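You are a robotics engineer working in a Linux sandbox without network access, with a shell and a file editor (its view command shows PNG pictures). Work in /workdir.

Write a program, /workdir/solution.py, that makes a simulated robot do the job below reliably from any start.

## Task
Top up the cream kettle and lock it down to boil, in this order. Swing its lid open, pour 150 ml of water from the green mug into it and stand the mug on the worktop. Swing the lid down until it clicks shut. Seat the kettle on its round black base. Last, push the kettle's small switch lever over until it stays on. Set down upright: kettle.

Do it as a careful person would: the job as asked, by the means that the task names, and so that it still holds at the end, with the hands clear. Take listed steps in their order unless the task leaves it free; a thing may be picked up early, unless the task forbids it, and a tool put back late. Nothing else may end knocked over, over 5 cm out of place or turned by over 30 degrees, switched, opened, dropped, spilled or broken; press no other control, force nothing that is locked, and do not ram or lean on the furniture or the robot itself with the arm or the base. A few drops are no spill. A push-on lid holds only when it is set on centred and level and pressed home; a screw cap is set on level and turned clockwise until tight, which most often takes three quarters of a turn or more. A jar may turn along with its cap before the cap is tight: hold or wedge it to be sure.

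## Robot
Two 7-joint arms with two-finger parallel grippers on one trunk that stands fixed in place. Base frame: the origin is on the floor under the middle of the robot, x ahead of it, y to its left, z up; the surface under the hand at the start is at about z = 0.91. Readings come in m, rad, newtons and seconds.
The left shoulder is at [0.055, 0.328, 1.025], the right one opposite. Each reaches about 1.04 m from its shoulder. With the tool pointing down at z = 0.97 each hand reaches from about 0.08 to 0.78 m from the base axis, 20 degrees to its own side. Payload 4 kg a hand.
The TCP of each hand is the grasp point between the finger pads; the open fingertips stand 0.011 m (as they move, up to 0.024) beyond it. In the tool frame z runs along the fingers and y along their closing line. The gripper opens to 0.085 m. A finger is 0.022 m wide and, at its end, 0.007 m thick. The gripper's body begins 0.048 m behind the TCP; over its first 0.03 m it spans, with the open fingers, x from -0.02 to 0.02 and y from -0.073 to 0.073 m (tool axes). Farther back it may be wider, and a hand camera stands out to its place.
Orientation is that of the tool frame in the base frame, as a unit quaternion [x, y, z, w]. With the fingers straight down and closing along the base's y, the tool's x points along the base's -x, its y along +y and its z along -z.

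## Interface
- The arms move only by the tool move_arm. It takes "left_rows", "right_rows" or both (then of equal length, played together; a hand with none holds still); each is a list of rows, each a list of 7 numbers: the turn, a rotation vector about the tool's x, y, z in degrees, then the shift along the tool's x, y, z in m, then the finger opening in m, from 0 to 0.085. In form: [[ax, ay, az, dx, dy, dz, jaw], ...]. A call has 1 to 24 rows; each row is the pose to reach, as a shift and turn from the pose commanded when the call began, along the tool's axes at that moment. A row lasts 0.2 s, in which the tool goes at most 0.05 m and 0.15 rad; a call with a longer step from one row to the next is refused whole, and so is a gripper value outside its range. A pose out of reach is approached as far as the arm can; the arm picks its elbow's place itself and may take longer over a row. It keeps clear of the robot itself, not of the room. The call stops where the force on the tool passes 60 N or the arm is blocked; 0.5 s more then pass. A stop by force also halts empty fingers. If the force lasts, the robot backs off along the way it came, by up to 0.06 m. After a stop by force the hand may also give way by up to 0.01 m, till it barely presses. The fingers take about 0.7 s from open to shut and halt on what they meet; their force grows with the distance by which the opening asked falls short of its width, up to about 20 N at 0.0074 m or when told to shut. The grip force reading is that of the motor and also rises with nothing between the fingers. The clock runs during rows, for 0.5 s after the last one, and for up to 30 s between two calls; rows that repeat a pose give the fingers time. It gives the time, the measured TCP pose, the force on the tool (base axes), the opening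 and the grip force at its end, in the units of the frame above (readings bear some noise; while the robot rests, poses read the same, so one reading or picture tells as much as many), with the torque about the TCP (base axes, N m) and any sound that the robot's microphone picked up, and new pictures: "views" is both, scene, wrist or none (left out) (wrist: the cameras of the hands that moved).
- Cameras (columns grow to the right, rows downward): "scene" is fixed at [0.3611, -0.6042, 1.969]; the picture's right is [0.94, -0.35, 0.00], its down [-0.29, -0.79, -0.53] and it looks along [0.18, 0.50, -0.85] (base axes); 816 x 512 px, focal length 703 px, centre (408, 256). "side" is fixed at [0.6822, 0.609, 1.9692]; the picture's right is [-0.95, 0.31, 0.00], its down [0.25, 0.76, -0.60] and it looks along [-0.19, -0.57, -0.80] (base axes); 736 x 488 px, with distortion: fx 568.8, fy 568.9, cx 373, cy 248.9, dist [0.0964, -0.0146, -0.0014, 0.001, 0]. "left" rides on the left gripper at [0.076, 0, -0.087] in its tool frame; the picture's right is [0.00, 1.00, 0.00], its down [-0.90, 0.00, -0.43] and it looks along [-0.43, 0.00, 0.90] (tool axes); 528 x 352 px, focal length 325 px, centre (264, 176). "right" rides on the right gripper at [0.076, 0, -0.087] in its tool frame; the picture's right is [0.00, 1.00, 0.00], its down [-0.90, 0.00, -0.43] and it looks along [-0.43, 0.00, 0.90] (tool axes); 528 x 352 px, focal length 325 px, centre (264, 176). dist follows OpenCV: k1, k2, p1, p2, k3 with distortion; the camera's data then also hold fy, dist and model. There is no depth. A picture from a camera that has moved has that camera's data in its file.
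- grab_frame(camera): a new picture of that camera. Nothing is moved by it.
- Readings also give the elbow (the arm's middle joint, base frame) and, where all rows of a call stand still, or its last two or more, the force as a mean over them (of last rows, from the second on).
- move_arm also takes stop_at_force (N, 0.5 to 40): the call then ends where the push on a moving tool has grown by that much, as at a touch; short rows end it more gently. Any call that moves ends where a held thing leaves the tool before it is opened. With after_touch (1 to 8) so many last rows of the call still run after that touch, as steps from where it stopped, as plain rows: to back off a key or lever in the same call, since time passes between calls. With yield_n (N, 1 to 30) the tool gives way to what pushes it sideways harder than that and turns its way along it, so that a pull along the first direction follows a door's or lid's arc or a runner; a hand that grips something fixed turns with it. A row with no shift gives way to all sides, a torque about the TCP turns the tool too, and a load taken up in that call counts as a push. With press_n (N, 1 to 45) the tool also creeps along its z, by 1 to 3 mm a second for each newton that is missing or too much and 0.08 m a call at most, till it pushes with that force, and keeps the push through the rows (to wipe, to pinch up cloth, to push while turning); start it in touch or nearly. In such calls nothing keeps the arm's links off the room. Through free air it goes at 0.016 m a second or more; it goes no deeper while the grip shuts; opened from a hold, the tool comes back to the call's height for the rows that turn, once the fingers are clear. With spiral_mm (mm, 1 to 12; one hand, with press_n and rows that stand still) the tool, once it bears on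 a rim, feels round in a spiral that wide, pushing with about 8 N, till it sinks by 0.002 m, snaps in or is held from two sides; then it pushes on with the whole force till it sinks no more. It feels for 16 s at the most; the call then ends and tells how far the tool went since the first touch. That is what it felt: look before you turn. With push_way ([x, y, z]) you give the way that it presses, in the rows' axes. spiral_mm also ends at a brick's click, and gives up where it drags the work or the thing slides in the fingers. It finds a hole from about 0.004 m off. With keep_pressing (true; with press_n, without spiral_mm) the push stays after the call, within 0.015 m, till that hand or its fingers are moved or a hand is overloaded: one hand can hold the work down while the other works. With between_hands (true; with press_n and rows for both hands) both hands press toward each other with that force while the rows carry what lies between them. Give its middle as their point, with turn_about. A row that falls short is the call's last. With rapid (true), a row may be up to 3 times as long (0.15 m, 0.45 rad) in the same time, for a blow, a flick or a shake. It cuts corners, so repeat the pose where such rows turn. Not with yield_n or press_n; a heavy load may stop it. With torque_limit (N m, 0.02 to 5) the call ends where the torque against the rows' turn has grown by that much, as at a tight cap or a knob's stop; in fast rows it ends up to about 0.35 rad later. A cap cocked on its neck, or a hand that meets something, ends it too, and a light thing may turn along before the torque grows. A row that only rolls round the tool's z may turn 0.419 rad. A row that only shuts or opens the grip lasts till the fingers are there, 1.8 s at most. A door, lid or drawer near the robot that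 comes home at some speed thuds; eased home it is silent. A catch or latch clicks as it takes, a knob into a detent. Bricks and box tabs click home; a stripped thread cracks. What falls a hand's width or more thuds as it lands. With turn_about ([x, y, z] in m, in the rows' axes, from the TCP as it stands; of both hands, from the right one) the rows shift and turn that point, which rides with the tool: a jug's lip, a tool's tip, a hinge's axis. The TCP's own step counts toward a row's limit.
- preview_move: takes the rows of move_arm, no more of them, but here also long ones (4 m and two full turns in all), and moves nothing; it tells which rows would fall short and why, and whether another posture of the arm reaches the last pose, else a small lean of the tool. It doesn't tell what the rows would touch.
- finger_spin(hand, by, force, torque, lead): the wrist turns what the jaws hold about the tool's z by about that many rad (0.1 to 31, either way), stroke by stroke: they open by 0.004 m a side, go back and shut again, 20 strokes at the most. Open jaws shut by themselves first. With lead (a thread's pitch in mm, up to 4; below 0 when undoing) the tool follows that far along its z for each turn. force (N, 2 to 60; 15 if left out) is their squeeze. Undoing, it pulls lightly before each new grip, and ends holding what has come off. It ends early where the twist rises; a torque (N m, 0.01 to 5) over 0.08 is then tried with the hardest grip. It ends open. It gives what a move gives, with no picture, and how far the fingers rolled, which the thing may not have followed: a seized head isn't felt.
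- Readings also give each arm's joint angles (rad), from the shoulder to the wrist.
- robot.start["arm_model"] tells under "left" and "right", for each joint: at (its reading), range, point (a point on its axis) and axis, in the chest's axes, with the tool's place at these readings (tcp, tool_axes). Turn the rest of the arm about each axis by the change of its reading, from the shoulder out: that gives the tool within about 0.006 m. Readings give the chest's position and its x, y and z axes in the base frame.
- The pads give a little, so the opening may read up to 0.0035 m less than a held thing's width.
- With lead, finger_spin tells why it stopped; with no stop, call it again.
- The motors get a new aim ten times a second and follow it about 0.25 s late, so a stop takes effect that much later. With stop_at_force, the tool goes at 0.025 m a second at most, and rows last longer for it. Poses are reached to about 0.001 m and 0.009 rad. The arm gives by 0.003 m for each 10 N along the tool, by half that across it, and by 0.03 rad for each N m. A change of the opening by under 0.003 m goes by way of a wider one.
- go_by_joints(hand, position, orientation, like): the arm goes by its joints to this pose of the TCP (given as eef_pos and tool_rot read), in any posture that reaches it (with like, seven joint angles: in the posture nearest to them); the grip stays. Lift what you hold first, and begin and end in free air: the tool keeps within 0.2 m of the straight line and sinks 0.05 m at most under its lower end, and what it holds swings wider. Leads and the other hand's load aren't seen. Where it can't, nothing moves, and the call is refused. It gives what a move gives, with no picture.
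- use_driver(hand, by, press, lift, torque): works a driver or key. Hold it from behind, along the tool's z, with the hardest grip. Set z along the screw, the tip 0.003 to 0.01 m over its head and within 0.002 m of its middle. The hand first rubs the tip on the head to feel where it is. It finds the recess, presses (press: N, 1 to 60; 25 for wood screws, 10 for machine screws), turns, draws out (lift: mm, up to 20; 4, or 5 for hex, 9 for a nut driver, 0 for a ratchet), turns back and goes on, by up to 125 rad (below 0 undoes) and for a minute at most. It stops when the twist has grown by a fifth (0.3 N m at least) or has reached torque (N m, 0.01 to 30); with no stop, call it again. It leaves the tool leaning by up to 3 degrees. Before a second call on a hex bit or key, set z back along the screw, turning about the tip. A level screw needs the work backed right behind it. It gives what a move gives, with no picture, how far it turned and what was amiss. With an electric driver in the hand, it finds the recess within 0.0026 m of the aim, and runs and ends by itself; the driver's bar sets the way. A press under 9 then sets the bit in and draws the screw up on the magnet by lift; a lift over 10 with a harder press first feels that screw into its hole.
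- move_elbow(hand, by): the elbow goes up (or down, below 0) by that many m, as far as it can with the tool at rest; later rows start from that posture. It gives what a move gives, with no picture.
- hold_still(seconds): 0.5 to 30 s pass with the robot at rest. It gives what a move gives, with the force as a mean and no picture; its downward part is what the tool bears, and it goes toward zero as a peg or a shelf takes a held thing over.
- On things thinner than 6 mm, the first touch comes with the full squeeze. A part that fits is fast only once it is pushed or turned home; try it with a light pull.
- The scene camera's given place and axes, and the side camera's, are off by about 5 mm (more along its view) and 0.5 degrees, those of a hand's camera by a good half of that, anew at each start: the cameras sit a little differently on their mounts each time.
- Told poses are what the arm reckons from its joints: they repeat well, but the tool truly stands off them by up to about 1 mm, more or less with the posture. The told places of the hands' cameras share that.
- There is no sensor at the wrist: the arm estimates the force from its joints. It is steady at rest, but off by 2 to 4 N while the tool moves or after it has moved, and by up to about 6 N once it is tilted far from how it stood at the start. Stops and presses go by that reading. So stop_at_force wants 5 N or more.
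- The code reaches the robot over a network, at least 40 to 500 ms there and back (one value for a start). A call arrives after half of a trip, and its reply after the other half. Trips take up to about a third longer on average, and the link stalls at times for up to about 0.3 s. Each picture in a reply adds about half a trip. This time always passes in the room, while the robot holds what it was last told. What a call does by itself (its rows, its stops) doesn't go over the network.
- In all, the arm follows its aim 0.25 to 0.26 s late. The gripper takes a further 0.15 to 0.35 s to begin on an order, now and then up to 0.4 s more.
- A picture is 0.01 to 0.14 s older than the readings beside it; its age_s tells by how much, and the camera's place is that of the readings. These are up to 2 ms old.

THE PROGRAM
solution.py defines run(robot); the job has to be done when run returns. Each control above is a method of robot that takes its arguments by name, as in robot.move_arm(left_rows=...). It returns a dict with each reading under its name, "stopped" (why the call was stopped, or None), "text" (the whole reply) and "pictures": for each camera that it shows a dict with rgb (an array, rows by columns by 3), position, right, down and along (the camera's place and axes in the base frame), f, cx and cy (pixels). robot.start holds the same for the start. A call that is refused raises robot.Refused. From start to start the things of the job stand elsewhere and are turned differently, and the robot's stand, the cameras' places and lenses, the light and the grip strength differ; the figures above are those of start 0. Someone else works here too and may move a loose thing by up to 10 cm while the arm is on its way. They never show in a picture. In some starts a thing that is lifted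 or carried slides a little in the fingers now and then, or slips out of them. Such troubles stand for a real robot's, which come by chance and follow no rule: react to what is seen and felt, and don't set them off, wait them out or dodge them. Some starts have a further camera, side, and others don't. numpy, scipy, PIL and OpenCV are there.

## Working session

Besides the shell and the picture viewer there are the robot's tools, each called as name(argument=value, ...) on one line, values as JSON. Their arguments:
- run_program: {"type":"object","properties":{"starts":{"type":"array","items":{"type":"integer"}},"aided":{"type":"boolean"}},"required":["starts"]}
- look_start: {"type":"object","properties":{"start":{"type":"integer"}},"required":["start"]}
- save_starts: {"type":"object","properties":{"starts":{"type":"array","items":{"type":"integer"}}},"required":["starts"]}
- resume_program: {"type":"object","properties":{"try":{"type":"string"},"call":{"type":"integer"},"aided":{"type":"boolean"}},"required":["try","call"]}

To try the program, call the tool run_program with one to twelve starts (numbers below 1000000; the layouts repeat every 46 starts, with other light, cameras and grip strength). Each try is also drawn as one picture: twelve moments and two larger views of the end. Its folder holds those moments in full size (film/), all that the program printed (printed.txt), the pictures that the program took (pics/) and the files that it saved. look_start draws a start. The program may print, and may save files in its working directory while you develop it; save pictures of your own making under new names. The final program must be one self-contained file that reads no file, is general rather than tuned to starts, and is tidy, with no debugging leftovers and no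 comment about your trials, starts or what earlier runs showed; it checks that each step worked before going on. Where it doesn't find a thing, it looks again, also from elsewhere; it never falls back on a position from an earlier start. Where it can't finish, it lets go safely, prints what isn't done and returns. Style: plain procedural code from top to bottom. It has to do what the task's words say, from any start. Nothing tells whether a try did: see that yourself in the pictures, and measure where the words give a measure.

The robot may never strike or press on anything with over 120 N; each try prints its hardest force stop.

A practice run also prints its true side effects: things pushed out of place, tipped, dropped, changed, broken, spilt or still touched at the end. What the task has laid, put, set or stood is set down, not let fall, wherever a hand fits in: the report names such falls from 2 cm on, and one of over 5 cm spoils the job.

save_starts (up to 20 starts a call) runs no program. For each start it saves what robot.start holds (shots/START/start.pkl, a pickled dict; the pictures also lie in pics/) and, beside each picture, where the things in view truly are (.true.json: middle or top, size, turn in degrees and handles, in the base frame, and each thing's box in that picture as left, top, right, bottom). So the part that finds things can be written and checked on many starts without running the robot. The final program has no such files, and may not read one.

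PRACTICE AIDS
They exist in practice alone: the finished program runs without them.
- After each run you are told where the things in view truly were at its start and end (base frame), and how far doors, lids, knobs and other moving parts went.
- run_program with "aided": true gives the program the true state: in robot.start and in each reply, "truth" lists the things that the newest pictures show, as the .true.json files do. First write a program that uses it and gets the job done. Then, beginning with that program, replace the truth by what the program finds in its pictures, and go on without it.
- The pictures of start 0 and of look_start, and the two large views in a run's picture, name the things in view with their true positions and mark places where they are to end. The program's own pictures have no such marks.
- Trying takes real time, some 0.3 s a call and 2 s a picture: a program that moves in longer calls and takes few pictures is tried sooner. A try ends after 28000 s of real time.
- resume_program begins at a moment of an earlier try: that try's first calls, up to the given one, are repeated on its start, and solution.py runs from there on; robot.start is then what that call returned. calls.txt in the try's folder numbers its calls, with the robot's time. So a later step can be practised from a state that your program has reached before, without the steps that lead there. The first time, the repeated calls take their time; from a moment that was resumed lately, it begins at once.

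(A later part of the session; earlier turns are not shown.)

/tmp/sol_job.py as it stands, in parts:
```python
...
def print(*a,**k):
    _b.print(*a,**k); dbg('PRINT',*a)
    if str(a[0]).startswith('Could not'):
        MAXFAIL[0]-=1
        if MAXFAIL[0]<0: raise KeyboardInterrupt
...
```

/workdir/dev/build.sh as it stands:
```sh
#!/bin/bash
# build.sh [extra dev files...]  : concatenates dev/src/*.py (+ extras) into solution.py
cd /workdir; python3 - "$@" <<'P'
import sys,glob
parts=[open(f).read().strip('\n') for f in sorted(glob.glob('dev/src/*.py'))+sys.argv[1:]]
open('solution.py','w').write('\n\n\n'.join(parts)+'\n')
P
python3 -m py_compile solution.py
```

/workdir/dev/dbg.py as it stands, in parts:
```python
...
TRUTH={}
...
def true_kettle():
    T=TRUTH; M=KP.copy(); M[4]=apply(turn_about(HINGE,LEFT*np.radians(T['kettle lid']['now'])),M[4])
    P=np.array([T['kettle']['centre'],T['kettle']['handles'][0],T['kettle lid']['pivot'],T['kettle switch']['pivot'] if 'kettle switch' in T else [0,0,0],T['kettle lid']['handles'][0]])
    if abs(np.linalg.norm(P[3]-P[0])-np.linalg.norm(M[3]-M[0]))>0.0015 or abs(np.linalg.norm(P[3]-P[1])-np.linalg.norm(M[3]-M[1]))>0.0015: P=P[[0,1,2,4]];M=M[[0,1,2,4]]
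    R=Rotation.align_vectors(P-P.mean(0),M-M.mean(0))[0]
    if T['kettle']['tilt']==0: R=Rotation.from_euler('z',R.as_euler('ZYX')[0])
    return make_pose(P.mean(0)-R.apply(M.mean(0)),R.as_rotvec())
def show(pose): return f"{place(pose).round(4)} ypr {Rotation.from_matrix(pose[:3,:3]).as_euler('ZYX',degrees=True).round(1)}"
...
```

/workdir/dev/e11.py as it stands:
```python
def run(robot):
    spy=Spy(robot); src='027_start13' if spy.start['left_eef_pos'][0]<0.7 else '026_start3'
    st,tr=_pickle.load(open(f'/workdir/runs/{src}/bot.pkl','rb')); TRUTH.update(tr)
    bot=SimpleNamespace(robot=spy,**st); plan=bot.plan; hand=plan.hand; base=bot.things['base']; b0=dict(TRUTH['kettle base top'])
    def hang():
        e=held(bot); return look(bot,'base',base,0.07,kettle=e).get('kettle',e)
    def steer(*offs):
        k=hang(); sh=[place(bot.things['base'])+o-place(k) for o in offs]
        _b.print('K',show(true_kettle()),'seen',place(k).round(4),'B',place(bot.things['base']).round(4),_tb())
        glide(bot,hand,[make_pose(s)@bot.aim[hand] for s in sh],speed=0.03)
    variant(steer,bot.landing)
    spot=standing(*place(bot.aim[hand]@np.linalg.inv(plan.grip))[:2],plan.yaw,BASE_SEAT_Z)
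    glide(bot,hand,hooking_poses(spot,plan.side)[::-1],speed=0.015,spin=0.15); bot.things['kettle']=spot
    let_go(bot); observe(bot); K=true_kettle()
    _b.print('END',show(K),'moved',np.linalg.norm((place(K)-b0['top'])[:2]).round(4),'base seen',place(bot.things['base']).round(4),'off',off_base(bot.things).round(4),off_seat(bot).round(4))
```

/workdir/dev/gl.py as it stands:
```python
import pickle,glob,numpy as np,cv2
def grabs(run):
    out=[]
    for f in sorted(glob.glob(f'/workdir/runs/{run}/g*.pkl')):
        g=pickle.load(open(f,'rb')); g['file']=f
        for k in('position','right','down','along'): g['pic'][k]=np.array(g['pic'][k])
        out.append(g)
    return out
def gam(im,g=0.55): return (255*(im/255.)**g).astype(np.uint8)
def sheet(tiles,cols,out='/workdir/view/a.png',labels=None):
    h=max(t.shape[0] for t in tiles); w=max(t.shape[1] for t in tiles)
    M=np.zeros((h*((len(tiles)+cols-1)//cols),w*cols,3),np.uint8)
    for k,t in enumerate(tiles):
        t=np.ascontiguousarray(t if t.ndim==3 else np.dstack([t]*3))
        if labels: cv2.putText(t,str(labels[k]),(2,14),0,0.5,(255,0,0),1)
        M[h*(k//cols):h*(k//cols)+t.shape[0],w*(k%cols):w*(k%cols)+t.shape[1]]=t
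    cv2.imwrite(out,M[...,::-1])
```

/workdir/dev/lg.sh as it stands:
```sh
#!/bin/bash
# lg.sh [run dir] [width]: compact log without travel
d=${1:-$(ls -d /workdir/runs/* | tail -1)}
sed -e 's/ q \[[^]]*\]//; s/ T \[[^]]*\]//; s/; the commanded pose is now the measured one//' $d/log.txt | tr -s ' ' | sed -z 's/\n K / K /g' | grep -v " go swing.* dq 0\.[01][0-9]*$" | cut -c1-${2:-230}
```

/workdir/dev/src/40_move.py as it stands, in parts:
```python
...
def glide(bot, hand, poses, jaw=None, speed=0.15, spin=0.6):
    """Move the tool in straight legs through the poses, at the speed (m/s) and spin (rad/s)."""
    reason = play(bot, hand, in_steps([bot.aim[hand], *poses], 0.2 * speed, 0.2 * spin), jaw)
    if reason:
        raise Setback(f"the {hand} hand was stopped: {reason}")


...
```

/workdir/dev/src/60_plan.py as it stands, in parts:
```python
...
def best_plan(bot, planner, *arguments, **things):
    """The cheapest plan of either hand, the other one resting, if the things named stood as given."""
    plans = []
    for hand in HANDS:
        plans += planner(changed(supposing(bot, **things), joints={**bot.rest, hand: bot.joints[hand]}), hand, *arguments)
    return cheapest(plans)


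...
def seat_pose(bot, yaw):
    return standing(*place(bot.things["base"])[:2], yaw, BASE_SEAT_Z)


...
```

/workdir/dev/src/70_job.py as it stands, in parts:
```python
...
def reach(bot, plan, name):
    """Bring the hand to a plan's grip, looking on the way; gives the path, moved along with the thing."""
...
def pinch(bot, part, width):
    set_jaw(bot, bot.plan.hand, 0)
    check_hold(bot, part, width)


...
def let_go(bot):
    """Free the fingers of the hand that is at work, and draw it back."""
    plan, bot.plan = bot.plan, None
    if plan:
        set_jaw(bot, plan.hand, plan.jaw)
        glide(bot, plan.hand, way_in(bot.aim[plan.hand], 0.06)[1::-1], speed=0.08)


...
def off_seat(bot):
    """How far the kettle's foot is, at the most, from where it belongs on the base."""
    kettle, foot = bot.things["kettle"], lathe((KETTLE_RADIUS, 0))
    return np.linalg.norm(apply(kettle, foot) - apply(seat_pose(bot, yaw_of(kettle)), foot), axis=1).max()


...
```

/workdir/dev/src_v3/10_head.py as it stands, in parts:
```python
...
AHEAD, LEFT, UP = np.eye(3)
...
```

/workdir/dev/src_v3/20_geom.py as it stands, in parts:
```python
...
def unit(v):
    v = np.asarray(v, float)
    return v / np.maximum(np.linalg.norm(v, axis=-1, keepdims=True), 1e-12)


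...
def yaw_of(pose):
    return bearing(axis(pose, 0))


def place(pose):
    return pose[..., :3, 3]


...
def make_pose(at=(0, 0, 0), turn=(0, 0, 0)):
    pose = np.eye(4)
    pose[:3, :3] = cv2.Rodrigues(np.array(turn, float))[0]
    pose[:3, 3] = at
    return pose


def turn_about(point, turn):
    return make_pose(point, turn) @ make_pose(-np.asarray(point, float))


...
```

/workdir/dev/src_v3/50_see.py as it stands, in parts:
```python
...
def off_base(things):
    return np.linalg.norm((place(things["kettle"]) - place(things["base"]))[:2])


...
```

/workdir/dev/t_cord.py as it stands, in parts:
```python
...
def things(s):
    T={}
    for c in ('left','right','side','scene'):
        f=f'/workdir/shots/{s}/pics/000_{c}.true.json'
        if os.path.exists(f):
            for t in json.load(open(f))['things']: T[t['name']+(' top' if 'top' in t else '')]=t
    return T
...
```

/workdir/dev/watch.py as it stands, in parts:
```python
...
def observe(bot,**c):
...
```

resume_program(try="027_start13", call=79, aided=true)

```text
start 13: the program ran to its end; ended at 168 s after 18 calls; force stops 0; side effects: none; picture: runs/028_start13/film.png
truly, at the start (base frame, m): kettle lid middle [0.623, -0.276, 1.109], turned to -0.0 degrees (shut 0.0, open 82.0); mug middle [0.447, 0.22, 0.957], turned 132.0 degrees; kettle middle [0.613, -0.302, 1.008], turned -111.0 degrees; left kitchen unit worktop top [0.588, -0.097, 0.91], turned -90.0 degrees; kettle base top [0.642, 0.0, 0.927], turned -64.0 degrees; kettle switch middle [0.514, -0.29, 0.932], turned to -0.0 degrees (shut 0.0, open 14.0); microwave power dial middle [0.41, 0.427, 1.044], turned to 180.0 degrees (shut 0.0, open 180.0); microwave timer dial middle [0.41, 0.427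, 0.947], turned to 0.0 degrees (shut 0.0, open 300.0); microwave door middle [0.438, 0.656, 0.991], turned to 0.0 degrees (shut 0.0, open 100.0)
truly, at the end (base frame, m): kettle lid middle [0.637, -0.046, 1.129], turned to -0.0 degrees (shut 0.0, open 82.0); mug middle [0.447, 0.22, 0.957], turned 132.0 degrees; kettle middle [0.631, -0.066, 1.027], turned -101.0 degrees; left kitchen unit worktop top [0.588, -0.097, 0.91], turned -90.0 degrees; kettle switch middle [0.531, -0.067, 0.951], turned to 0.0 degrees (shut 0.0, open 14.0); kettle base middle [0.639, -0.06, 0.921], turned 140.0 degrees; kettle base cord middle [0.729, -0.072, 0.968]; pepper mill middle [0.798, -0.11, 1.0], turned 90.0 degrees; kettle base plug middle [0.888, -0.02, 1.08], turned -90.0 degrees
truly, parts that move: kettle lid turns from 0 (shut) to 82 (open) degrees: -0 at the start, -0 to -0 on the way, -0 at the end; kettle switch turns from 0 (shut) to 14 (open) degrees: -0 at the start, -0 to -0 on the way, 0 at the end; microwave power dial turns from 0 (shut) to 180 (open) degrees: 180 at the start, 180 to 180 on the way, 180 at the end; microwave timer dial turns from 0 (shut) to 300 (open) degrees: 0 at the start, 0 to 0 on the way, 0 at the end; microwave door turns from 0 (shut) to 100 (open) degrees: 0 at the start, 0 to 0 on the way, 0 at the end; tap spout turns from 0 (shut) to 60 (open) degrees: 0 at the start, 0 to 0 on the way, 0 at the end
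K [0.6424 0.0908 0.9922] ypr [-102.5    0.1   -1.8] seen [0.6463 0.089  0.9919] B [ 0.6455 -0.0017  0.91  ]  B[0.642, 0.0, 0.927] -64.0
K [0.6411 0.001  0.9377] ypr [-102.5    0.3   -1.7] seen [ 0.6459 -0.0001  0.937 ] B [ 0.6391 -0.0285  0.91  ]  B[0.636, -0.028, 0.927] -53.0
END [ 0.6359 -0.0285  0.9313] ypr [-100.5    3.8   -1.1] moved 0.0291 base seen [ 0.6402 -0.0608  0.91  ] off 0.0318 0.0329
```

```bash
cd /workdir/dev; cat > /tmp/v.py <<'E'
def variant(steer,L):
    steer(L+0.036*UP,0.036*UP)
E
./build.sh dev/dbg.py dev/watch.py dev/e11.py /tmp/v.py
```

```text
(no output)
```

resume_program(try="027_start13", call=79, aided=true)

```text
start 13: the program ran to its end; ended at 163 s after 12 calls; force stops 0; side effects: none; picture: runs/029_start13/film.png
truly, at the start (base frame, m): kettle lid middle [0.623, -0.276, 1.109], turned to -0.0 degrees (shut 0.0, open 82.0); mug middle [0.447, 0.22, 0.957], turned 132.0 degrees; kettle middle [0.613, -0.302, 1.008], turned -111.0 degrees; left kitchen unit worktop top [0.588, -0.097, 0.91], turned -90.0 degrees; kettle base top [0.642, 0.0, 0.927], turned -64.0 degrees; kettle switch middle [0.514, -0.29, 0.932], turned to -0.0 degrees (shut 0.0, open 14.0); microwave power dial middle [0.41, 0.427, 1.044], turned to 180.0 degrees (shut 0.0, open 180.0); microwave timer dial middle [0.41, 0.427, 0.947], turned to 0.0 degrees (shut 0.0, open 300.0); microwave door middle [0.438, 0.656, 0.991], turned to 0.0 degrees (shut 0.0, open 100.0)
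truly, at the end (base frame, m): kettle lid middle [0.642, 0.008, 1.129], turned to -0.0 degrees (shut 0.0, open 82.0); mug middle [0.447, 0.22, 0.957], turned 132.0 degrees; kettle middle [0.637, -0.025, 1.03], turned -101.0 degrees; left kitchen unit worktop top [0.588, -0.097, 0.91], turned -90.0 degrees; kettle switch middle [0.538, -0.034, 0.954], turned to 0.0 degrees (shut 0.0, open 14.0); kettle base middle [0.647, -0.001, 0.921], turned 118.0 degrees; kettle base cord middle [0.727, -0.024, 0.959]; pepper mill middle [0.798, -0.11, 1.0], turned 90.0 degrees; kettle base plug middle [0.888, -0.02, 1.08], turned -90.0 degrees
truly, parts that move: kettle lid turns from 0 (shut) to 82 (open) degrees: -0 at the start, -0 to -0 on the way, -0 at the end; kettle switch turns from 0 (shut) to 14 (open) degrees: -0 at the start, -0 to -0 on the way, 0 at the end; microwave power dial turns from 0 (shut) to 180 (open) degrees: 180 at the start, 180 to 180 on the way, 180 at the end; microwave timer dial turns from 0 (shut) to 300 (open) degrees: 0 at the start, 0 to 0 on the way, 0 at the end; microwave door turns from 0 (shut) to 100 (open) degrees: 0 at the start, 0 to 0 on the way, 0 at the end
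K [0.6424 0.0908 0.9922] ypr [-102.5    0.1   -1.8] seen [0.6464 0.089  0.9918] B [ 0.6455 -0.0016  0.91  ]  B[0.642, 0.0, 0.927] -64.0
END [ 0.6436 -0.0003  0.9301] ypr [-101.5   -3.2    1. ] moved 0.0017 base seen [ 0.6511 -0.0017  0.91  ] off 0.0033 0.0082
```

```bash
cd /workdir/dev; cat > t_e.py <<'E'
# t_e.py run... : crops round the base of every picture
import gl,sys,numpy as np,cv2
tiles=[];lab=[]
at=np.array(eval(sys.argv[1])); cams=sys.argv[2].split(',')
for run in sys.argv[3:]:
    for g in gl.grabs(run):
        if g['cam'] not in cams: continue
        c=g['pic']; P=at-c['position']; z=P@c['along']
        u,v=c['cx']+c['f']*(P@c['right'])/z,c['cy']+c['f']*(P@c['down'])/z; r=c['f']*0.17/z
        M=np.float32([[r/150,0,u-r],[0,r/150,v-r]])
        tiles.append(gl.gam(cv2.warpAffine(c['rgb'],M,(300,300),flags=cv2.WARP_INVERSE_MAP|cv2.INTER_CUBIC),0.45)); lab.append(run[:4]+g['file'].split('/')[-1][:-4])
gl.sheet(tiles,5,labels=lab)
E
python3 t_e.py 0.64,-0.02,0.94 right 028_start13 029_start13
```

```text
(no output)
```

View /workdir/view/a.png

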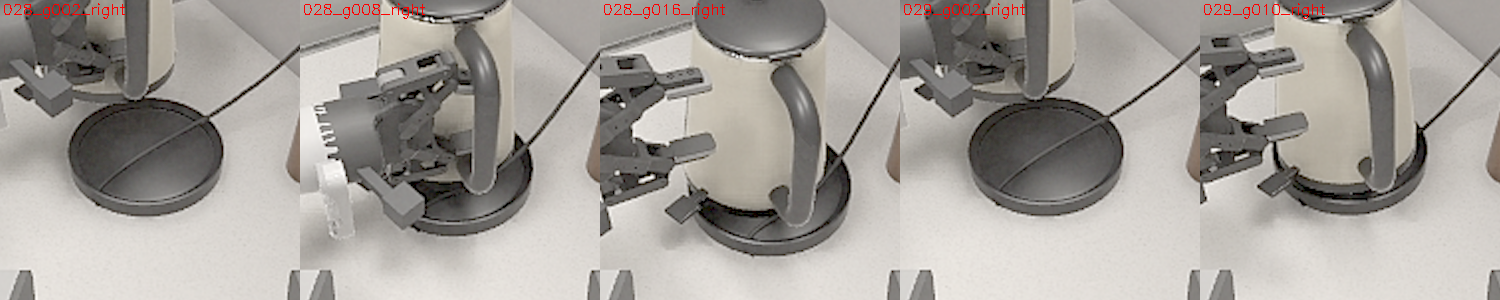

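resume_program(try="026_start3", call=134, aided=true)

```text
start 3: the program ran to its end; ended at 235 s after 12 calls; force stops 0; side effects: none; picture: runs/030_start3/film.png
truly, at the start (base frame, m): kettle lid middle [0.493, -0.143, 1.109], turned to -0.0 degrees (shut 0.0, open 82.0); mug middle [0.489, 0.111, 0.957], turned 154.0 degrees; kettle middle [0.494, -0.171, 1.008], turned -86.0 degrees; left kitchen unit worktop top [0.688, -0.047, 0.91], turned -90.0 degrees; kettle base top [0.856, 0.246, 0.927], turned -178.0 degrees; kettle switch middle [0.4, -0.202, 0.932], turned to -0.0 degrees (shut 0.0, open 14.0); microwave power dial middle [0.51, 0.477, 1.044], turned to 180.0 degrees (shut 0.0, open 180.0); microwave timer dial middle [0.51, 0.477, 0.947], turned to 0.0 degrees (shut 0.0, open 300.0); microwave door middle [0.538, 0.706, 0.991], turned to 0.0 degrees (shut 0.0, open 100.0)
truly, at the end (base frame, m): kettle lid middle [0.866, 0.247, 1.129], turned to -0.0 degrees (shut 0.0, open 82.0); mug middle [0.434, 0.003, 0.957], turned 154.0 degrees; kettle middle [0.863, 0.216, 1.029], turned -84.0 degrees; left kitchen unit worktop top [0.688, -0.047, 0.91], turned -90.0 degrees; kettle switch middle [0.766, 0.179, 0.96], turned to 0.0 degrees (shut 0.0, open 14.0); kettle base cord middle [0.947, 0.186, 0.968]; kettle base plug middle [0.988, 0.03, 1.08], turned -90.0 degrees; kettle base middle [0.877, 0.257, 0.921], turned -7.0 degrees; pepper mill middle [0.898, -0.06, 1.0], turned 90.0 degrees; microwave plug middle [0.972, 0.5, 1.22], turned -90.0 degrees; microwave power dial middle [0.51, 0.477, 1.044], turned to 180.0 degrees (shut 0.0, open 180.0)
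truly, parts that move: kettle lid turns from 0 (shut) to 82 (open) degrees: -0 at the start, -0 to -0 on the way, -0 at the end; kettle switch turns from 0 (shut) to 14 (open) degrees: -0 at the start, -0 to -0 on the way, 0 at the end; microwave power dial turns from 0 (shut) to 180 (open) degrees: 180 at the start, 180 to 180 on the way, 180 at the end; microwave timer dial turns from 0 (shut) to 300 (open) degrees: 0 at the start, 0 to 0 on the way, 0 at the end; microwave door turns from 0 (shut) to 100 (open) degrees: 0 at the start, 0 to 0 on the way, 0 at the end
K [0.8043 0.2098 0.9927] ypr [-83.6   0.1  -2.3] seen [0.8089 0.2099 0.9901] B [0.8595 0.2461 0.91  ]  B[0.856, 0.246, 0.927] -178.0
END [0.8539 0.2439 0.9307] ypr [-83.4  -1.5  -3.4] moved 0.003 base seen [0.8809 0.2573 0.91  ] off 0.0236 0.0244
```

```bash
cd /workdir/dev; ./lg.sh ../runs/030_start3 170
```

```text
 SEE kit 3,0 | mug -0,0 y-1.2 | mil 2,-0 | ket 5,0,-3 t0.5 y0.1 | bas 4,0 lid 0 -0.0 0.3s
 #5 226.5 (18) mo steer<variant l [0.8766, 0.1594, 1.0653] F [-0.9, -0.2, -16.7] w 0.0845 0.1
 #6 230.1 (29) mo l [0.8765, 0.1608, 1.0417] F [-2.7, 3.7, 2.8] w 0.0848 0.0
 #7 231.4 (32) mo set_jaw<let_go l [0.8767, 0.1586, 1.0365] F [-1.18, 1.33, 0.31] w 0.0601 0.1
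 #8 233.8 (36) mo let_go l [0.7877, 0.1432, 1.0966] F [-0.3, 1.1, -1.4] w 0.0601 0.1
 SEE kit 3,0 | mug -1,-0 y-1.4 | mil 3,-0 | ket 7,2,-1 t1.1 y-0.7 | bas 4,0 | OFFSEAT 24.4 true 27.8 [0.8539 0.2439 0.9307] ypr [-83.4 -1.5 -3.4] B[0.877, 0.257, 0.927] 1
```

```bash
cd /workdir/dev; cat > t_cc.py <<'E'
import gl,numpy as np,cv2,sys
tiles=[];lab=[]
for run,n in [('026_start3',6),('030_start3',6)]:
    G=gl.grabs(run); out=[]
    for g in G:
        c=g['pic']; P=np.array([0.87,0.25,0.94])-c['position']; z=P@c['along']
        if z<0.05: continue
        u,v=c['cx']+c['f']*(P@c['right'])/z,c['cy']+c['f']*(P@c['down'])/z; r=c['f']*0.15/z
        if not(20<u<c['rgb'].shape[1]-20 and 20<v<c['rgb'].shape[0]-20): continue
        if any(np.linalg.norm(c['position']-o[3])<0.12 for o in out) and run[2]=='6': continue
        M=np.float32([[r/190,0,u-r],[0,r/190,v-r]])
        out.append((z,gl.gam(cv2.warpAffine(c['rgb'],M,(380,380),flags=cv2.WARP_INVERSE_MAP|cv2.INTER_CUBIC),0.45),run[:4]+g['file'].split('/')[-1][:-4],c['position']))
    for o in out[-n:]: tiles.append(o[1]); lab.append(o[2])
gl.sheet(tiles,4,labels=lab)
E
python3 t_cc.py
```

```text
(no output)
```

View /workdir/view/a.png

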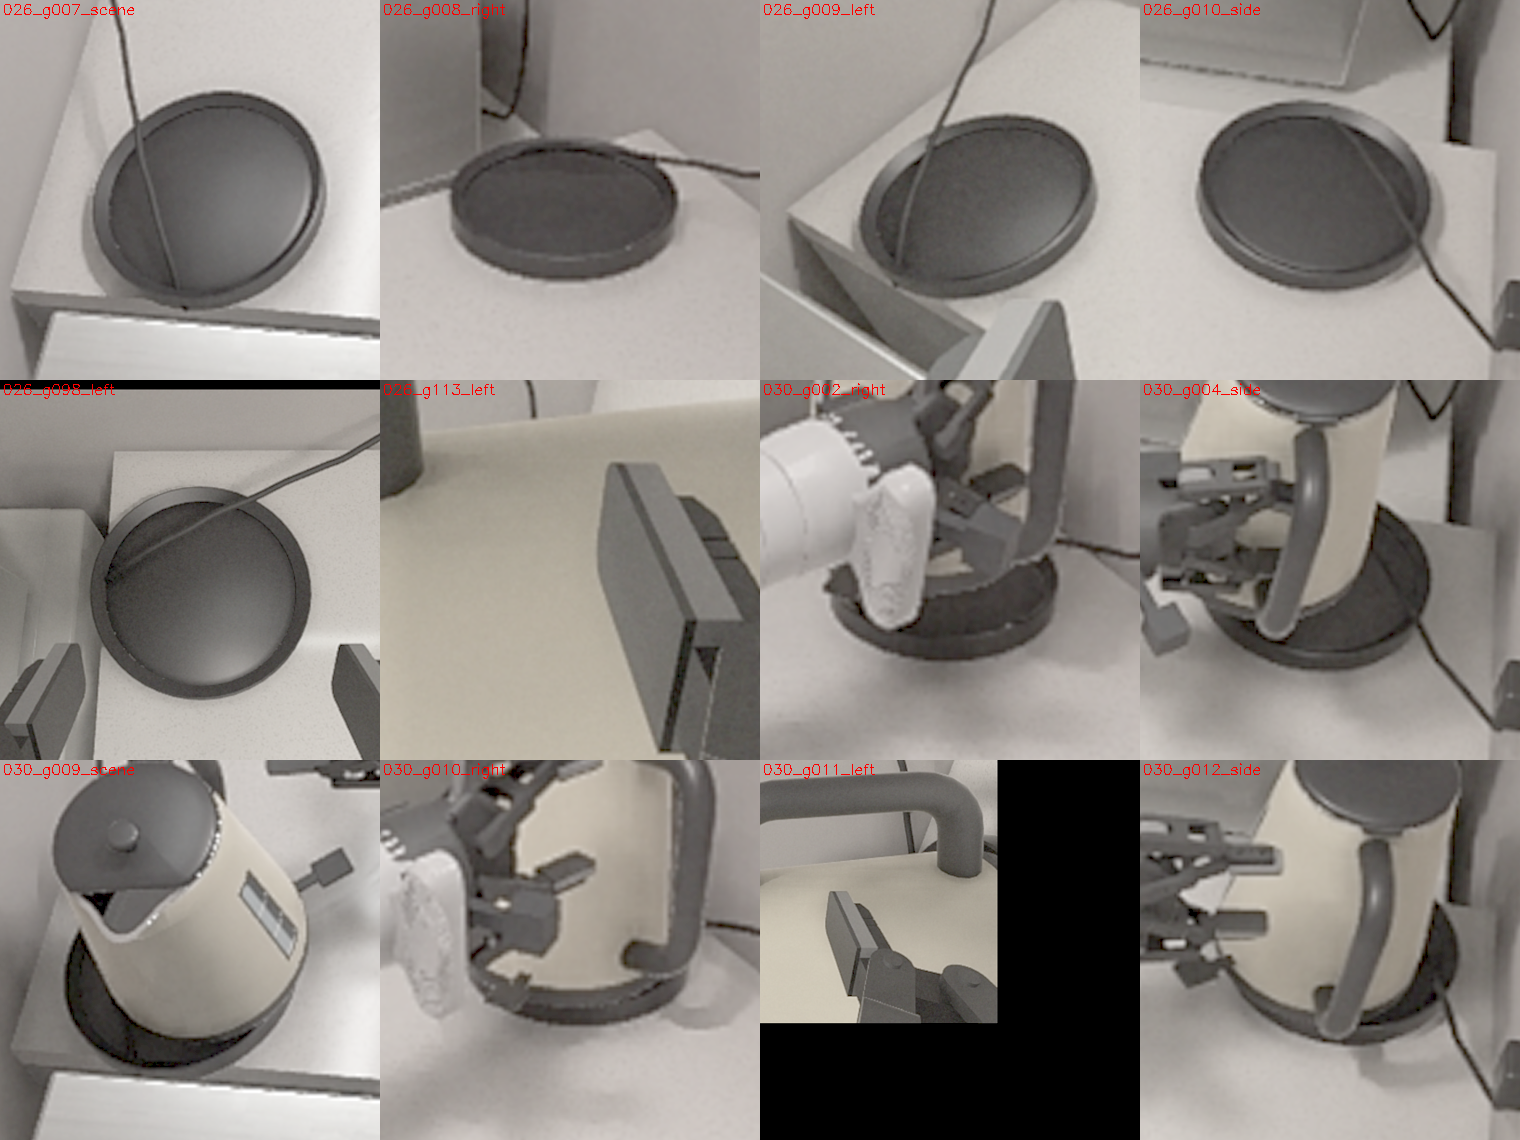

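```bash
cd /workdir/dev; cat > /tmp/v.py <<'E'
def variant(steer,L):
    steer(0.08*UP,0.03*UP)
    steer(0.028*UP)
E
./build.sh dev/dbg.py dev/watch.py dev/e11.py /tmp/v.py
```

```text
(no output)
```

resume_program(try="026_start3", call=134, aided=true)

```text
start 3: the program ran to its end; ended at 236 s after 17 calls; force stops 0; side effects: none; picture: runs/031_start3/film.png
truly, at the start (base frame, m): kettle lid middle [0.493, -0.143, 1.109], turned to -0.0 degrees (shut 0.0, open 82.0); mug middle [0.489, 0.111, 0.957], turned 154.0 degrees; kettle middle [0.494, -0.171, 1.008], turned -86.0 degrees; left kitchen unit worktop top [0.688, -0.047, 0.91], turned -90.0 degrees; kettle base top [0.856, 0.246, 0.927], turned -178.0 degrees; kettle switch middle [0.4, -0.202, 0.932], turned to -0.0 degrees (shut 0.0, open 14.0); microwave power dial middle [0.51, 0.477, 1.044], turned to 180.0 degrees (shut 0.0, open 180.0); microwave timer dial middle [0.51, 0.477, 0.947], turned to 0.0 degrees (shut 0.0, open 300.0); microwave door middle [0.538, 0.706, 0.991], turned to 0.0 degrees (shut 0.0, open 100.0)
truly, at the end (base frame, m): kettle lid middle [0.856, 0.23, 1.128], turned to -0.0 degrees (shut 0.0, open 82.0); mug middle [0.434, 0.003, 0.957], turned 154.0 degrees; kettle middle [0.866, 0.206, 1.027], turned -78.0 degrees; left kitchen unit worktop top [0.688, -0.047, 0.91], turned -90.0 degrees; kettle switch middle [0.779, 0.166, 0.946], turned to 0.0 degrees (shut 0.0, open 14.0); kettle base cord middle [0.932, 0.175, 0.96]; kettle base middle [0.862, 0.239, 0.921], turned -1.0 degrees; kettle base plug middle [0.988, 0.03, 1.08], turned -90.0 degrees; pepper mill middle [0.898, -0.06, 1.0], turned 90.0 degrees; microwave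 plug middle [0.972, 0.5, 1.22], turned -90.0 degrees; microwave power dial middle [0.51, 0.477, 1.044], turned to 180.0 degrees (shut 0.0, open 180.0)
truly, parts that move: kettle lid turns from 0 (shut) to 82 (open) degrees: -0 at the start, -0 to -0 on the way, -0 at the end; kettle switch turns from 0 (shut) to 14 (open) degrees: -0 at the start, -0 to -0 on the way, 0 at the end; microwave power dial turns from 0 (shut) to 180 (open) degrees: 180 at the start, 180 to 180 on the way, 180 at the end; microwave timer dial turns from 0 (shut) to 300 (open) degrees: 0 at the start, 0 to 0 on the way, 0 at the end; microwave door turns from 0 (shut) to 100 (open) degrees: 0 at the start, 0 to 0 on the way, 0 at the end
K [0.8043 0.2098 0.9927] ypr [-83.6   0.1  -2.3] seen [0.8089 0.21   0.9901] B [0.8594 0.2462 0.91  ]  B[0.856, 0.246, 0.927] -178.0
K [0.8539 0.2471 0.9426] ypr [-83.4   0.3  -2.5] seen [0.8587 0.2467 0.94  ] B [0.8616 0.2421 0.91  ]  B[0.856, 0.246, 0.927] -178.0
END [0.8641 0.2404 0.9301] ypr [-78.4   1.4   3.1] moved 0.0098 base seen [0.8662 0.2391 0.91  ] off 0.0047 0.0092
```

resume_program(try="027_start13", call=79, aided=true)

```text
start 13: the program ran to its end; ended at 167 s after 18 calls; force stops 0; side effects: none; picture: runs/032_start13/film.png
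truly, at the start (base frame, m): kettle lid middle [0.623, -0.276, 1.109], turned to -0.0 degrees (shut 0.0, open 82.0); mug middle [0.447, 0.22, 0.957], turned 132.0 degrees; kettle middle [0.613, -0.302, 1.008], turned -111.0 degrees; left kitchen unit worktop top [0.588, -0.097, 0.91], turned -90.0 degrees; kettle base top [0.642, 0.0, 0.927], turned -64.0 degrees; kettle switch middle [0.514, -0.29, 0.932], turned to -0.0 degrees (shut 0.0, open 14.0); microwave power dial middle [0.41, 0.427, 1.044], turned to 180.0 degrees (shut 0.0, open 180.0); microwave timer dial middle [0.41, 0.427, 0.947], turned to 0.0 degrees (shut 0.0, open 300.0); microwave door middle [0.438, 0.656, 0.991], turned to 0.0 degrees (shut 0.0, open 100.0)
truly, at the end (base frame, m): kettle lid middle [0.644, 0.007, 1.129], turned to -0.0 degrees (shut 0.0, open 82.0); mug middle [0.447, 0.22, 0.957], turned 132.0 degrees; kettle middle [0.639, -0.026, 1.03], turned -102.0 degrees; left kitchen unit worktop top [0.588, -0.097, 0.91], turned -90.0 degrees; kettle switch middle [0.541, -0.035, 0.954], turned to 0.0 degrees (shut 0.0, open 14.0); kettle base middle [0.65, 0.0, 0.921], turned 118.0 degrees; kettle base cord middle [0.729, -0.018, 0.958]; pepper mill middle [0.798, -0.11, 1.0], turned 90.0 degrees; kettle base plug middle [0.888, -0.02, 1.08], turned -90.0 degrees
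truly, parts that move: kettle lid turns from 0 (shut) to 82 (open) degrees: -0 at the start, -0 to -0 on the way, -0 at the end; kettle switch turns from 0 (shut) to 14 (open) degrees: -0 at the start, -0 to -0 on the way, 0 at the end; microwave power dial turns from 0 (shut) to 180 (open) degrees: 180 at the start, 180 to 180 on the way, 180 at the end; microwave timer dial turns from 0 (shut) to 300 (open) degrees: 0 at the start, 0 to 0 on the way, 0 at the end; microwave door turns from 0 (shut) to 100 (open) degrees: 0 at the start, 0 to 0 on the way, 0 at the end
K [0.6424 0.0908 0.9922] ypr [-102.5    0.1   -1.8] seen [0.6464 0.089  0.9918] B [ 0.6456 -0.0016  0.91  ]  B[0.642, 0.0, 0.927] -64.0
K [ 0.6423 -0.0001  0.9405] ypr [-102.6    0.2   -1.6] seen [ 0.645  -0.0006  0.9397] B [ 0.6475 -0.0015  0.91  ]  B[0.645, 0.0, 0.927] -63.0
END [ 0.6467 -0.0017  0.9307] ypr [-101.7   -3.5    1.4] moved 0.005 base seen [ 0.6546 -0.0001  0.91  ] off 0.0034 0.0086
```

```bash
cd /workdir/dev; sed -i 's/def steer(\*offs):/def steer(*offs,speed=0.03):/; s/for s in sh\],speed=0.03)/for s in sh],speed=speed)/' e11.py; cat > /tmp/v.py <<'E'
def variant(steer,L):
    steer(L+0.025*UP)
    steer(0.5*L+0.024*UP,speed=0.004)
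    steer(0.024*UP,speed=0.004)
    steer(0.024*UP,speed=0.004)
E
./build.sh dev/dbg.py dev/watch.py dev/e11.py /tmp/v.py
```

```text
(no output)
```

resume_program(try="026_start3", call=134, aided=true)

```text
start 3: the program ran to its end; ended at 261 s after 30 calls; force stops 0; side effects: none; picture: runs/033_start3/film.png
truly, at the start (base frame, m): kettle lid middle [0.493, -0.143, 1.109], turned to -0.0 degrees (shut 0.0, open 82.0); mug middle [0.489, 0.111, 0.957], turned 154.0 degrees; kettle middle [0.494, -0.171, 1.008], turned -86.0 degrees; left kitchen unit worktop top [0.688, -0.047, 0.91], turned -90.0 degrees; kettle base top [0.856, 0.246, 0.927], turned -178.0 degrees; kettle switch middle [0.4, -0.202, 0.932], turned to -0.0 degrees (shut 0.0, open 14.0); microwave power dial middle [0.51, 0.477, 1.044], turned to 180.0 degrees (shut 0.0, open 180.0); microwave timer dial middle [0.51, 0.477, 0.947], turned to 0.0 degrees (shut 0.0, open 300.0); microwave door middle [0.538, 0.706, 0.991], turned to 0.0 degrees (shut 0.0, open 100.0)
truly, at the end (base frame, m): kettle lid middle [0.888, 0.256, 1.129], turned to -0.0 degrees (shut 0.0, open 82.0); mug middle [0.434, 0.003, 0.957], turned 154.0 degrees; kettle middle [0.885, 0.225, 1.029], turned -84.0 degrees; left kitchen unit worktop top [0.688, -0.047, 0.91], turned -90.0 degrees; kettle switch middle [0.788, 0.189, 0.959], turned to 0.0 degrees (shut 0.0, open 14.0); kettle base cord middle [0.962, 0.19, 0.975]; kettle base plug middle [0.988, 0.03, 1.08], turned -90.0 degrees; kettle base middle [0.898, 0.264, 0.921], turned -14.0 degrees; pepper mill middle [0.898, -0.06, 1.0], turned 90.0 degrees; microwave plug middle [0.972, 0.5, 1.22], turned -90.0 degrees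; microwave power dial middle [0.51, 0.477, 1.044], turned to 180.0 degrees (shut 0.0, open 180.0); microwave cord middle [0.938, 0.554, 0.949]
truly, parts that move: kettle lid turns from 0 (shut) to 82 (open) degrees: -0 at the start, -0 to -0 on the way, -0 at the end; kettle switch turns from 0 (shut) to 14 (open) degrees: -0 at the start, -0 to -0 on the way, 0 at the end; microwave power dial turns from 0 (shut) to 180 (open) degrees: 180 at the start, 180 to 180 on the way, 180 at the end; microwave timer dial turns from 0 (shut) to 300 (open) degrees: 0 at the start, 0 to 0 on the way, 0 at the end; microwave door turns from 0 (shut) to 100 (open) degrees: 0 at the start, 0 to 0 on the way, 0 at the end
K [0.8043 0.2098 0.9927] ypr [-83.6   0.1  -2.3] seen [0.8088 0.2099 0.9902] B [0.8595 0.2461 0.91  ]  B[0.856, 0.246, 0.927] -178.0
K [0.8011 0.2149 0.9374] ypr [-83.5  -0.   -2.4] seen [0.806  0.2158 0.9356] B [0.8585 0.2456 0.91  ]  B[0.856, 0.246, 0.927] -178.0
K [0.8257 0.2293 0.9354] ypr [-83.1   0.1  -2.7] seen [0.8307 0.2292 0.9334] B [0.8581 0.245  0.91  ]  B[0.856, 0.246, 0.927] -178.0
K [0.8529 0.2447 0.9351] ypr [-83.3  -0.1  -2.7] seen [0.8571 0.2444 0.9326] B [0.8792 0.2545 0.91  ]  B[0.856, 0.246, 0.927] -178.0
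END [0.8761 0.2537 0.9306] ypr [-83.8  -1.2  -3.3] moved 0.0216 base seen [0.9017 0.2635 0.91  ] off 0.0216 0.0224
```

```bash
cd /workdir/dev; cat >> e11.py <<'E'
    if 'after' in globals():
        after(bot); let_go(bot); observe(bot); K=true_kettle()
        _b.print('END',show(K),'moved',np.linalg.norm((place(K)-b0['top'])[:2]).round(4),'base seen',place(bot.things['base']).round(4),'off',off_base(bot.things).round(4),off_seat(bot).round(4))
E
cat > /tmp/v.py <<'E'
def variant(steer,L):
    steer(L+0.028*UP,unit(L)*0.035+0.028*UP)
def after(bot):
    k=bot.things['kettle']; goal=seat_pose(bot,yaw_of(k)); goal=make_pose(0.005*unit(place(goal)-place(k))*[1,1,0])@goal
    plan=best_plan(bot,plan_slide,goal,base=None); _b.print('cost',plan.cost)
    path=reach(bot,plan,'kettle'); pinch(bot,'kettle',HANDLE_WIDTH); _b.print('pinched at',bot.robot.n)
    _pickle.dump(({k:v for k,v in vars(bot).items() if k!='robot'},dict(TRUTH)),open('bot.pkl','wb'))
    sh=(place(goal)-place(k))*[1,1,0]
    for i in range(4):
        glide(bot,plan.hand,[make_pose(sh/4)@bot.aim[plan.hand]],speed=0.02); observe(bot)
        _b.print('K',show(true_kettle()),'B',place(bot.things['base']).round(4),bot.force[plan.hand])
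E
./build.sh dev/dbg.py dev/watch.py dev/e11.py /tmp/v.py
```

```text
(no output)
```

resume_program(try="026_start3", call=134, aided=true)

```text
start 3: the program crashed; ended at 270 s after 49 calls; force stops 0; side effects: none; picture: runs/034_start3/film.png
truly, at the start (base frame, m): kettle lid middle [0.493, -0.143, 1.109], turned to -0.0 degrees (shut 0.0, open 82.0); mug middle [0.489, 0.111, 0.957], turned 154.0 degrees; kettle middle [0.494, -0.171, 1.008], turned -86.0 degrees; left kitchen unit worktop top [0.688, -0.047, 0.91], turned -90.0 degrees; kettle base top [0.856, 0.246, 0.927], turned -178.0 degrees; kettle switch middle [0.4, -0.202, 0.932], turned to -0.0 degrees (shut 0.0, open 14.0); microwave power dial middle [0.51, 0.477, 1.044], turned to 180.0 degrees (shut 0.0, open 180.0); microwave timer dial middle [0.51, 0.477, 0.947], turned to 0.0 degrees (shut 0.0, open 300.0); microwave door middle [0.538, 0.706, 0.991], turned to 0.0 degrees (shut 0.0, open 100.0)
truly, at the end (base frame, m): kettle lid middle [0.868, 0.245, 1.129], turned to -0.0 degrees (shut 0.0, open 82.0); mug middle [0.434, 0.003, 0.957], turned 154.0 degrees; kettle middle [0.868, 0.213, 1.029], turned -80.0 degrees; left kitchen unit worktop top [0.688, -0.047, 0.91], turned -90.0 degrees; kettle switch middle [0.773, 0.17, 0.959], turned to 0.0 degrees (shut 0.0, open 14.0); kettle base plug middle [0.988, 0.03, 1.08], turned -90.0 degrees; kettle base cord middle [0.945, 0.192, 0.978]; kettle base middle [0.875, 0.257, 0.921], turned -4.0 degrees; microwave plug middle [0.972, 0.5, 1.22], turned -90.0 degrees; pepper mill middle [0.898, -0.06, 1.0], turned 90.0 degrees
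truly, parts that move: kettle lid turns from 0 (shut) to 82 (open) degrees: -0 at the start, -0 to -0 on the way, -0 at the end; kettle switch turns from 0 (shut) to 14 (open) degrees: -0 at the start, -0 to -0 on the way, 0 at the end; microwave power dial turns from 0 (shut) to 180 (open) degrees: 180 at the start, 180 to 180 on the way, 180 at the end; microwave timer dial turns from 0 (shut) to 300 (open) degrees: 0 at the start, 0 to 0 on the way, 0 at the end; microwave door turns from 0 (shut) to 100 (open) degrees: 0 at the start, 0 to 0 on the way, 0 at the end
K [0.8043 0.2098 0.9927] ypr [-83.6   0.1  -2.3] seen [0.8088 0.2099 0.9902] B [0.8595 0.2461 0.91  ]  B[0.856, 0.246, 0.927] -178.0
END [0.8249 0.2275 0.9316] ypr [-82.8  -1.8  -4. ] moved 0.0362 base seen [0.8605 0.2463 0.91  ] off 0.034 0.0349
cost 2.2896122199872706
pinched at 27
K [0.8298 0.2283 0.9313] ypr [-80.   -1.7  -3.8] B [0.8566 0.244  0.91  ] [-1.  -2.3 -0.1]
K [0.8389 0.2323 0.9307] ypr [-80.   -1.8  -3.5] B [0.8603 0.2463 0.91  ] [-1.8 -2.4 -1.4]
K [0.8497 0.2377 0.9303] ypr [-80.   -1.8  -2.8] B [0.8682 0.2508 0.91  ] [-1.4 -3.5  1. ]
K [0.8578 0.2407 0.9305] ypr [-80.2  -2.1  -2.9] B [0.8748 0.2546 0.91  ] [-1.8 -3.8 -0.3]
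Traceback (most recent call last):
  File "solution.py", line 1699, in run
    after(bot); let_go(bot); observe(bot); K=true_kettle()
                ~~~~~~^^^^^
  File "solution.py", line 1335, in let_go
    glide(bot, plan.hand, way_in(bot.aim[plan.hand], 0.06)[1::-1], speed=0.08)
    ~~~~~^^^^^^^^^^^^^^^^^^^^^^^^^^^^^^^^^^^^^^^^^^^^^^^^^^^^^^^^^^^^^^^^^^^^^
  File "solution.py", line 567, in glide
    raise Setback(f"the {hand} hand was stopped: {reason}")
<run_path>.Setback: the left hand was stopped: out of reach
```

resume_program(try="027_start13", call=79, aided=true)

```text
start 13: the program ran to its end; ended at 217 s after 56 calls; force stops 0; side effects: none; picture: runs/035_start13/film.png
truly, at the start (base frame, m): kettle lid middle [0.623, -0.276, 1.109], turned to -0.0 degrees (shut 0.0, open 82.0); mug middle [0.447, 0.22, 0.957], turned 132.0 degrees; kettle middle [0.613, -0.302, 1.008], turned -111.0 degrees; left kitchen unit worktop top [0.588, -0.097, 0.91], turned -90.0 degrees; kettle base top [0.642, 0.0, 0.927], turned -64.0 degrees; kettle switch middle [0.514, -0.29, 0.932], turned to -0.0 degrees (shut 0.0, open 14.0); microwave power dial middle [0.41, 0.427, 1.044], turned to 180.0 degrees (shut 0.0, open 180.0); microwave timer dial middle [0.41, 0.427, 0.947], turned to 0.0 degrees (shut 0.0, open 300.0); microwave door middle [0.438, 0.656, 0.991], turned to 0.0 degrees (shut 0.0, open 100.0)
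truly, at the end (base frame, m): kettle lid middle [0.643, -0.018, 1.129], turned to -0.0 degrees (shut 0.0, open 82.0); mug middle [0.447, 0.22, 0.957], turned 132.0 degrees; kettle middle [0.638, -0.038, 1.026], turned -99.0 degrees; left kitchen unit worktop top [0.588, -0.097, 0.91], turned -90.0 degrees; kettle switch middle [0.539, -0.041, 0.95], turned to 0.0 degrees (shut 0.0, open 14.0); microwave power dial middle [0.41, 0.427, 1.044], turned to 180.0 degrees (shut 0.0, open 180.0); kettle base cord middle [0.723, -0.054, 0.968]; pepper mill middle [0.798, -0.11, 1.0], turned 90.0 degrees; kettle base middle [0.641, -0.028, 0.921], turned 124.0 degrees; kettle base plug middle [0.888, -0.02, 1.08], turned -90.0 degrees; microwave timer dial middle [0.41, 0.427, 0.947], turned to 0.0 degrees (shut 0.0, open 300.0); microwave door middle [0.438, 0.656, 0.991], turned to 0.0 degrees (shut 0.0, open 100.0)
truly, parts that move: kettle lid turns from 0 (shut) to 82 (open) degrees: -0 at the start, -0 to -0 on the way, -0 at the end; kettle switch turns from 0 (shut) to 14 (open) degrees: -0 at the start, -0 to -0 on the way, 0 at the end; microwave power dial turns from 0 (shut) to 180 (open) degrees: 180 at the start, 180 to 180 on the way, 180 at the end; microwave timer dial turns from 0 (shut) to 300 (open) degrees: 0 at the start, 0 to 0 on the way, 0 at the end; microwave door turns from 0 (shut) to 100 (open) degrees: 0 at the start, 0 to 0 on the way, 0 at the end
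K [0.6424 0.0908 0.9922] ypr [-102.5    0.1   -1.8] seen [0.6464 0.089  0.9917] B [ 0.6455 -0.0017  0.91  ]  B[0.642, 0.0, 0.927] -64.0
END [0.6423 0.0354 0.9317] ypr [-100.6    4.5   -0.6] moved 0.0354 base seen [ 0.6439 -0.0015  0.91  ] off 0.0355 0.0366
cost 0.9023511249986831
pinched at 30
K [0.6409 0.0289 0.9319] ypr [-100.     4.5   -0.5] B [ 0.6424 -0.0035  0.91  ] [0.2 3.8 3.1]
K [0.6411 0.0174 0.9316] ypr [-99.8   4.4  -0.1] B [ 0.6414 -0.0136  0.91  ] [1.2 4.4 2.8]
K [0.642  0.0072 0.9317] ypr [-99.9   4.4   0.1] B [ 0.6411 -0.0226  0.91  ] [1.2 5.2 3.8]
K [ 0.6434 -0.0013  0.9324] ypr [-99.5   5.    1.2] B [ 0.6414 -0.0304  0.91  ] [0.3 3.5 1.4]
END [ 0.6433 -0.001   0.9307] ypr [-99.3   3.7  -0.5] moved 0.0016 base seen [ 0.6416 -0.0293  0.91  ] off 0.026 0.0269
```

```bash
cd /workdir/dev; python3 - <<'E'
s=open('/tmp/v.py').read()
s=s.replace("        glide(bot,plan.hand,[make_pose(sh/4)@bot.aim[plan.hand]],speed=0.02); observe(bot)","""        a0=bot.aim[plan.hand]; c=place(k)+sh*i/4
        glide(bot,plan.hand,[make_pose(sh/4*u)@turn_about(c,UP*0.2*np.sin(2*np.pi*u))@a0 for u in np.arange(1,13)/12],speed=0.2,spin=0.7); observe(bot)""")
open('/tmp/v.py','w').write(s)
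E
sed -i 's/after(bot); let_go(bot); observe(bot)/after(bot); set_jaw(bot,bot.plan.hand,0.05); observe(bot)/' e11.py
./build.sh dev/dbg.py dev/watch.py dev/e11.py /tmp/v.py
```

```text
(no output)
```

resume_program(try="026_start3", call=134, aided=true)

```text
start 3: the program ran to its end; ended at 276 s after 52 calls; force stops 0; side effects: none; picture: runs/036_start3/film.png
truly, at the start (base frame, m): kettle lid middle [0.493, -0.143, 1.109], turned to -0.0 degrees (shut 0.0, open 82.0); mug middle [0.489, 0.111, 0.957], turned 154.0 degrees; kettle middle [0.494, -0.171, 1.008], turned -86.0 degrees; left kitchen unit worktop top [0.688, -0.047, 0.91], turned -90.0 degrees; kettle base top [0.856, 0.246, 0.927], turned -178.0 degrees; kettle switch middle [0.4, -0.202, 0.932], turned to -0.0 degrees (shut 0.0, open 14.0); microwave power dial middle [0.51, 0.477, 1.044], turned to 180.0 degrees (shut 0.0, open 180.0); microwave timer dial middle [0.51, 0.477, 0.947], turned to 0.0 degrees (shut 0.0, open 300.0); microwave door middle [0.538, 0.706, 0.991], turned to 0.0 degrees (shut 0.0, open 100.0)
truly, at the end (base frame, m): kettle lid middle [0.872, 0.249, 1.128], turned to -0.0 degrees (shut 0.0, open 82.0); mug middle [0.434, 0.003, 0.957], turned 154.0 degrees; kettle middle [0.872, 0.216, 1.029], turned -83.0 degrees; left kitchen unit worktop top [0.688, -0.047, 0.91], turned -90.0 degrees; kettle switch middle [0.777, 0.177, 0.957], turned to 0.0 degrees (shut 0.0, open 14.0); kettle base cord middle [0.954, 0.186, 0.972]; kettle base plug middle [0.988, 0.03, 1.08], turned -90.0 degrees; kettle base middle [0.874, 0.259, 0.921], turned -14.0 degrees; pepper mill middle [0.898, -0.06, 1.0], turned 90.0 degrees; microwave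 plug middle [0.972, 0.5, 1.22], turned -90.0 degrees; microwave cord middle [0.938, 0.554, 0.949]
truly, parts that move: kettle lid turns from 0 (shut) to 82 (open) degrees: -0 at the start, -0 to -0 on the way, -0 at the end; kettle switch turns from 0 (shut) to 14 (open) degrees: -0 at the start, -0 to -0 on the way, 0 at the end; microwave power dial turns from 0 (shut) to 180 (open) degrees: 180 at the start, 180 to 180 on the way, 180 at the end; microwave timer dial turns from 0 (shut) to 300 (open) degrees: 0 at the start, 0 to 0 on the way, 0 at the end; microwave door turns from 0 (shut) to 100 (open) degrees: 0 at the start, 0 to 0 on the way, 0 at the end
K [0.8043 0.2098 0.9927] ypr [-83.6   0.1  -2.3] seen [0.8088 0.2099 0.9902] B [0.8594 0.2461 0.91  ]  B[0.856, 0.246, 0.927] -178.0
END [0.8251 0.2274 0.9316] ypr [-83.2  -1.8  -3.9] moved 0.0361 base seen [0.8609 0.2465 0.91  ] off 0.0343 0.0352
cost 2.3356345895536554
pinched at 27
K [0.8332 0.2285 0.9311] ypr [-81.4  -2.   -3.4] B [0.8562 0.2441 0.91  ] [-0.6 -0.9  0.2]
K [0.84   0.2343 0.9314] ypr [-81.2  -1.6  -3.9] B [0.8629 0.242  0.91  ] [ 0.3 -1.5  0.5]
K [0.851  0.2366 0.9305] ypr [-80.5  -2.   -3. ] B [0.8684 0.2459 0.91  ] [-1.2 -3.2  0.5]
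K [0.865  0.2437 0.9298] ypr [-82.6  -2.4  -1.8] B [0.8733 0.2559 0.91  ] [ 1.8 -0.4  0.6]
END [0.8652 0.2424 0.9296] ypr [-82.8  -2.6  -1.9] moved 0.0098 base seen [0.8735 0.2562 0.91  ] off 0.0168 0.0176
```

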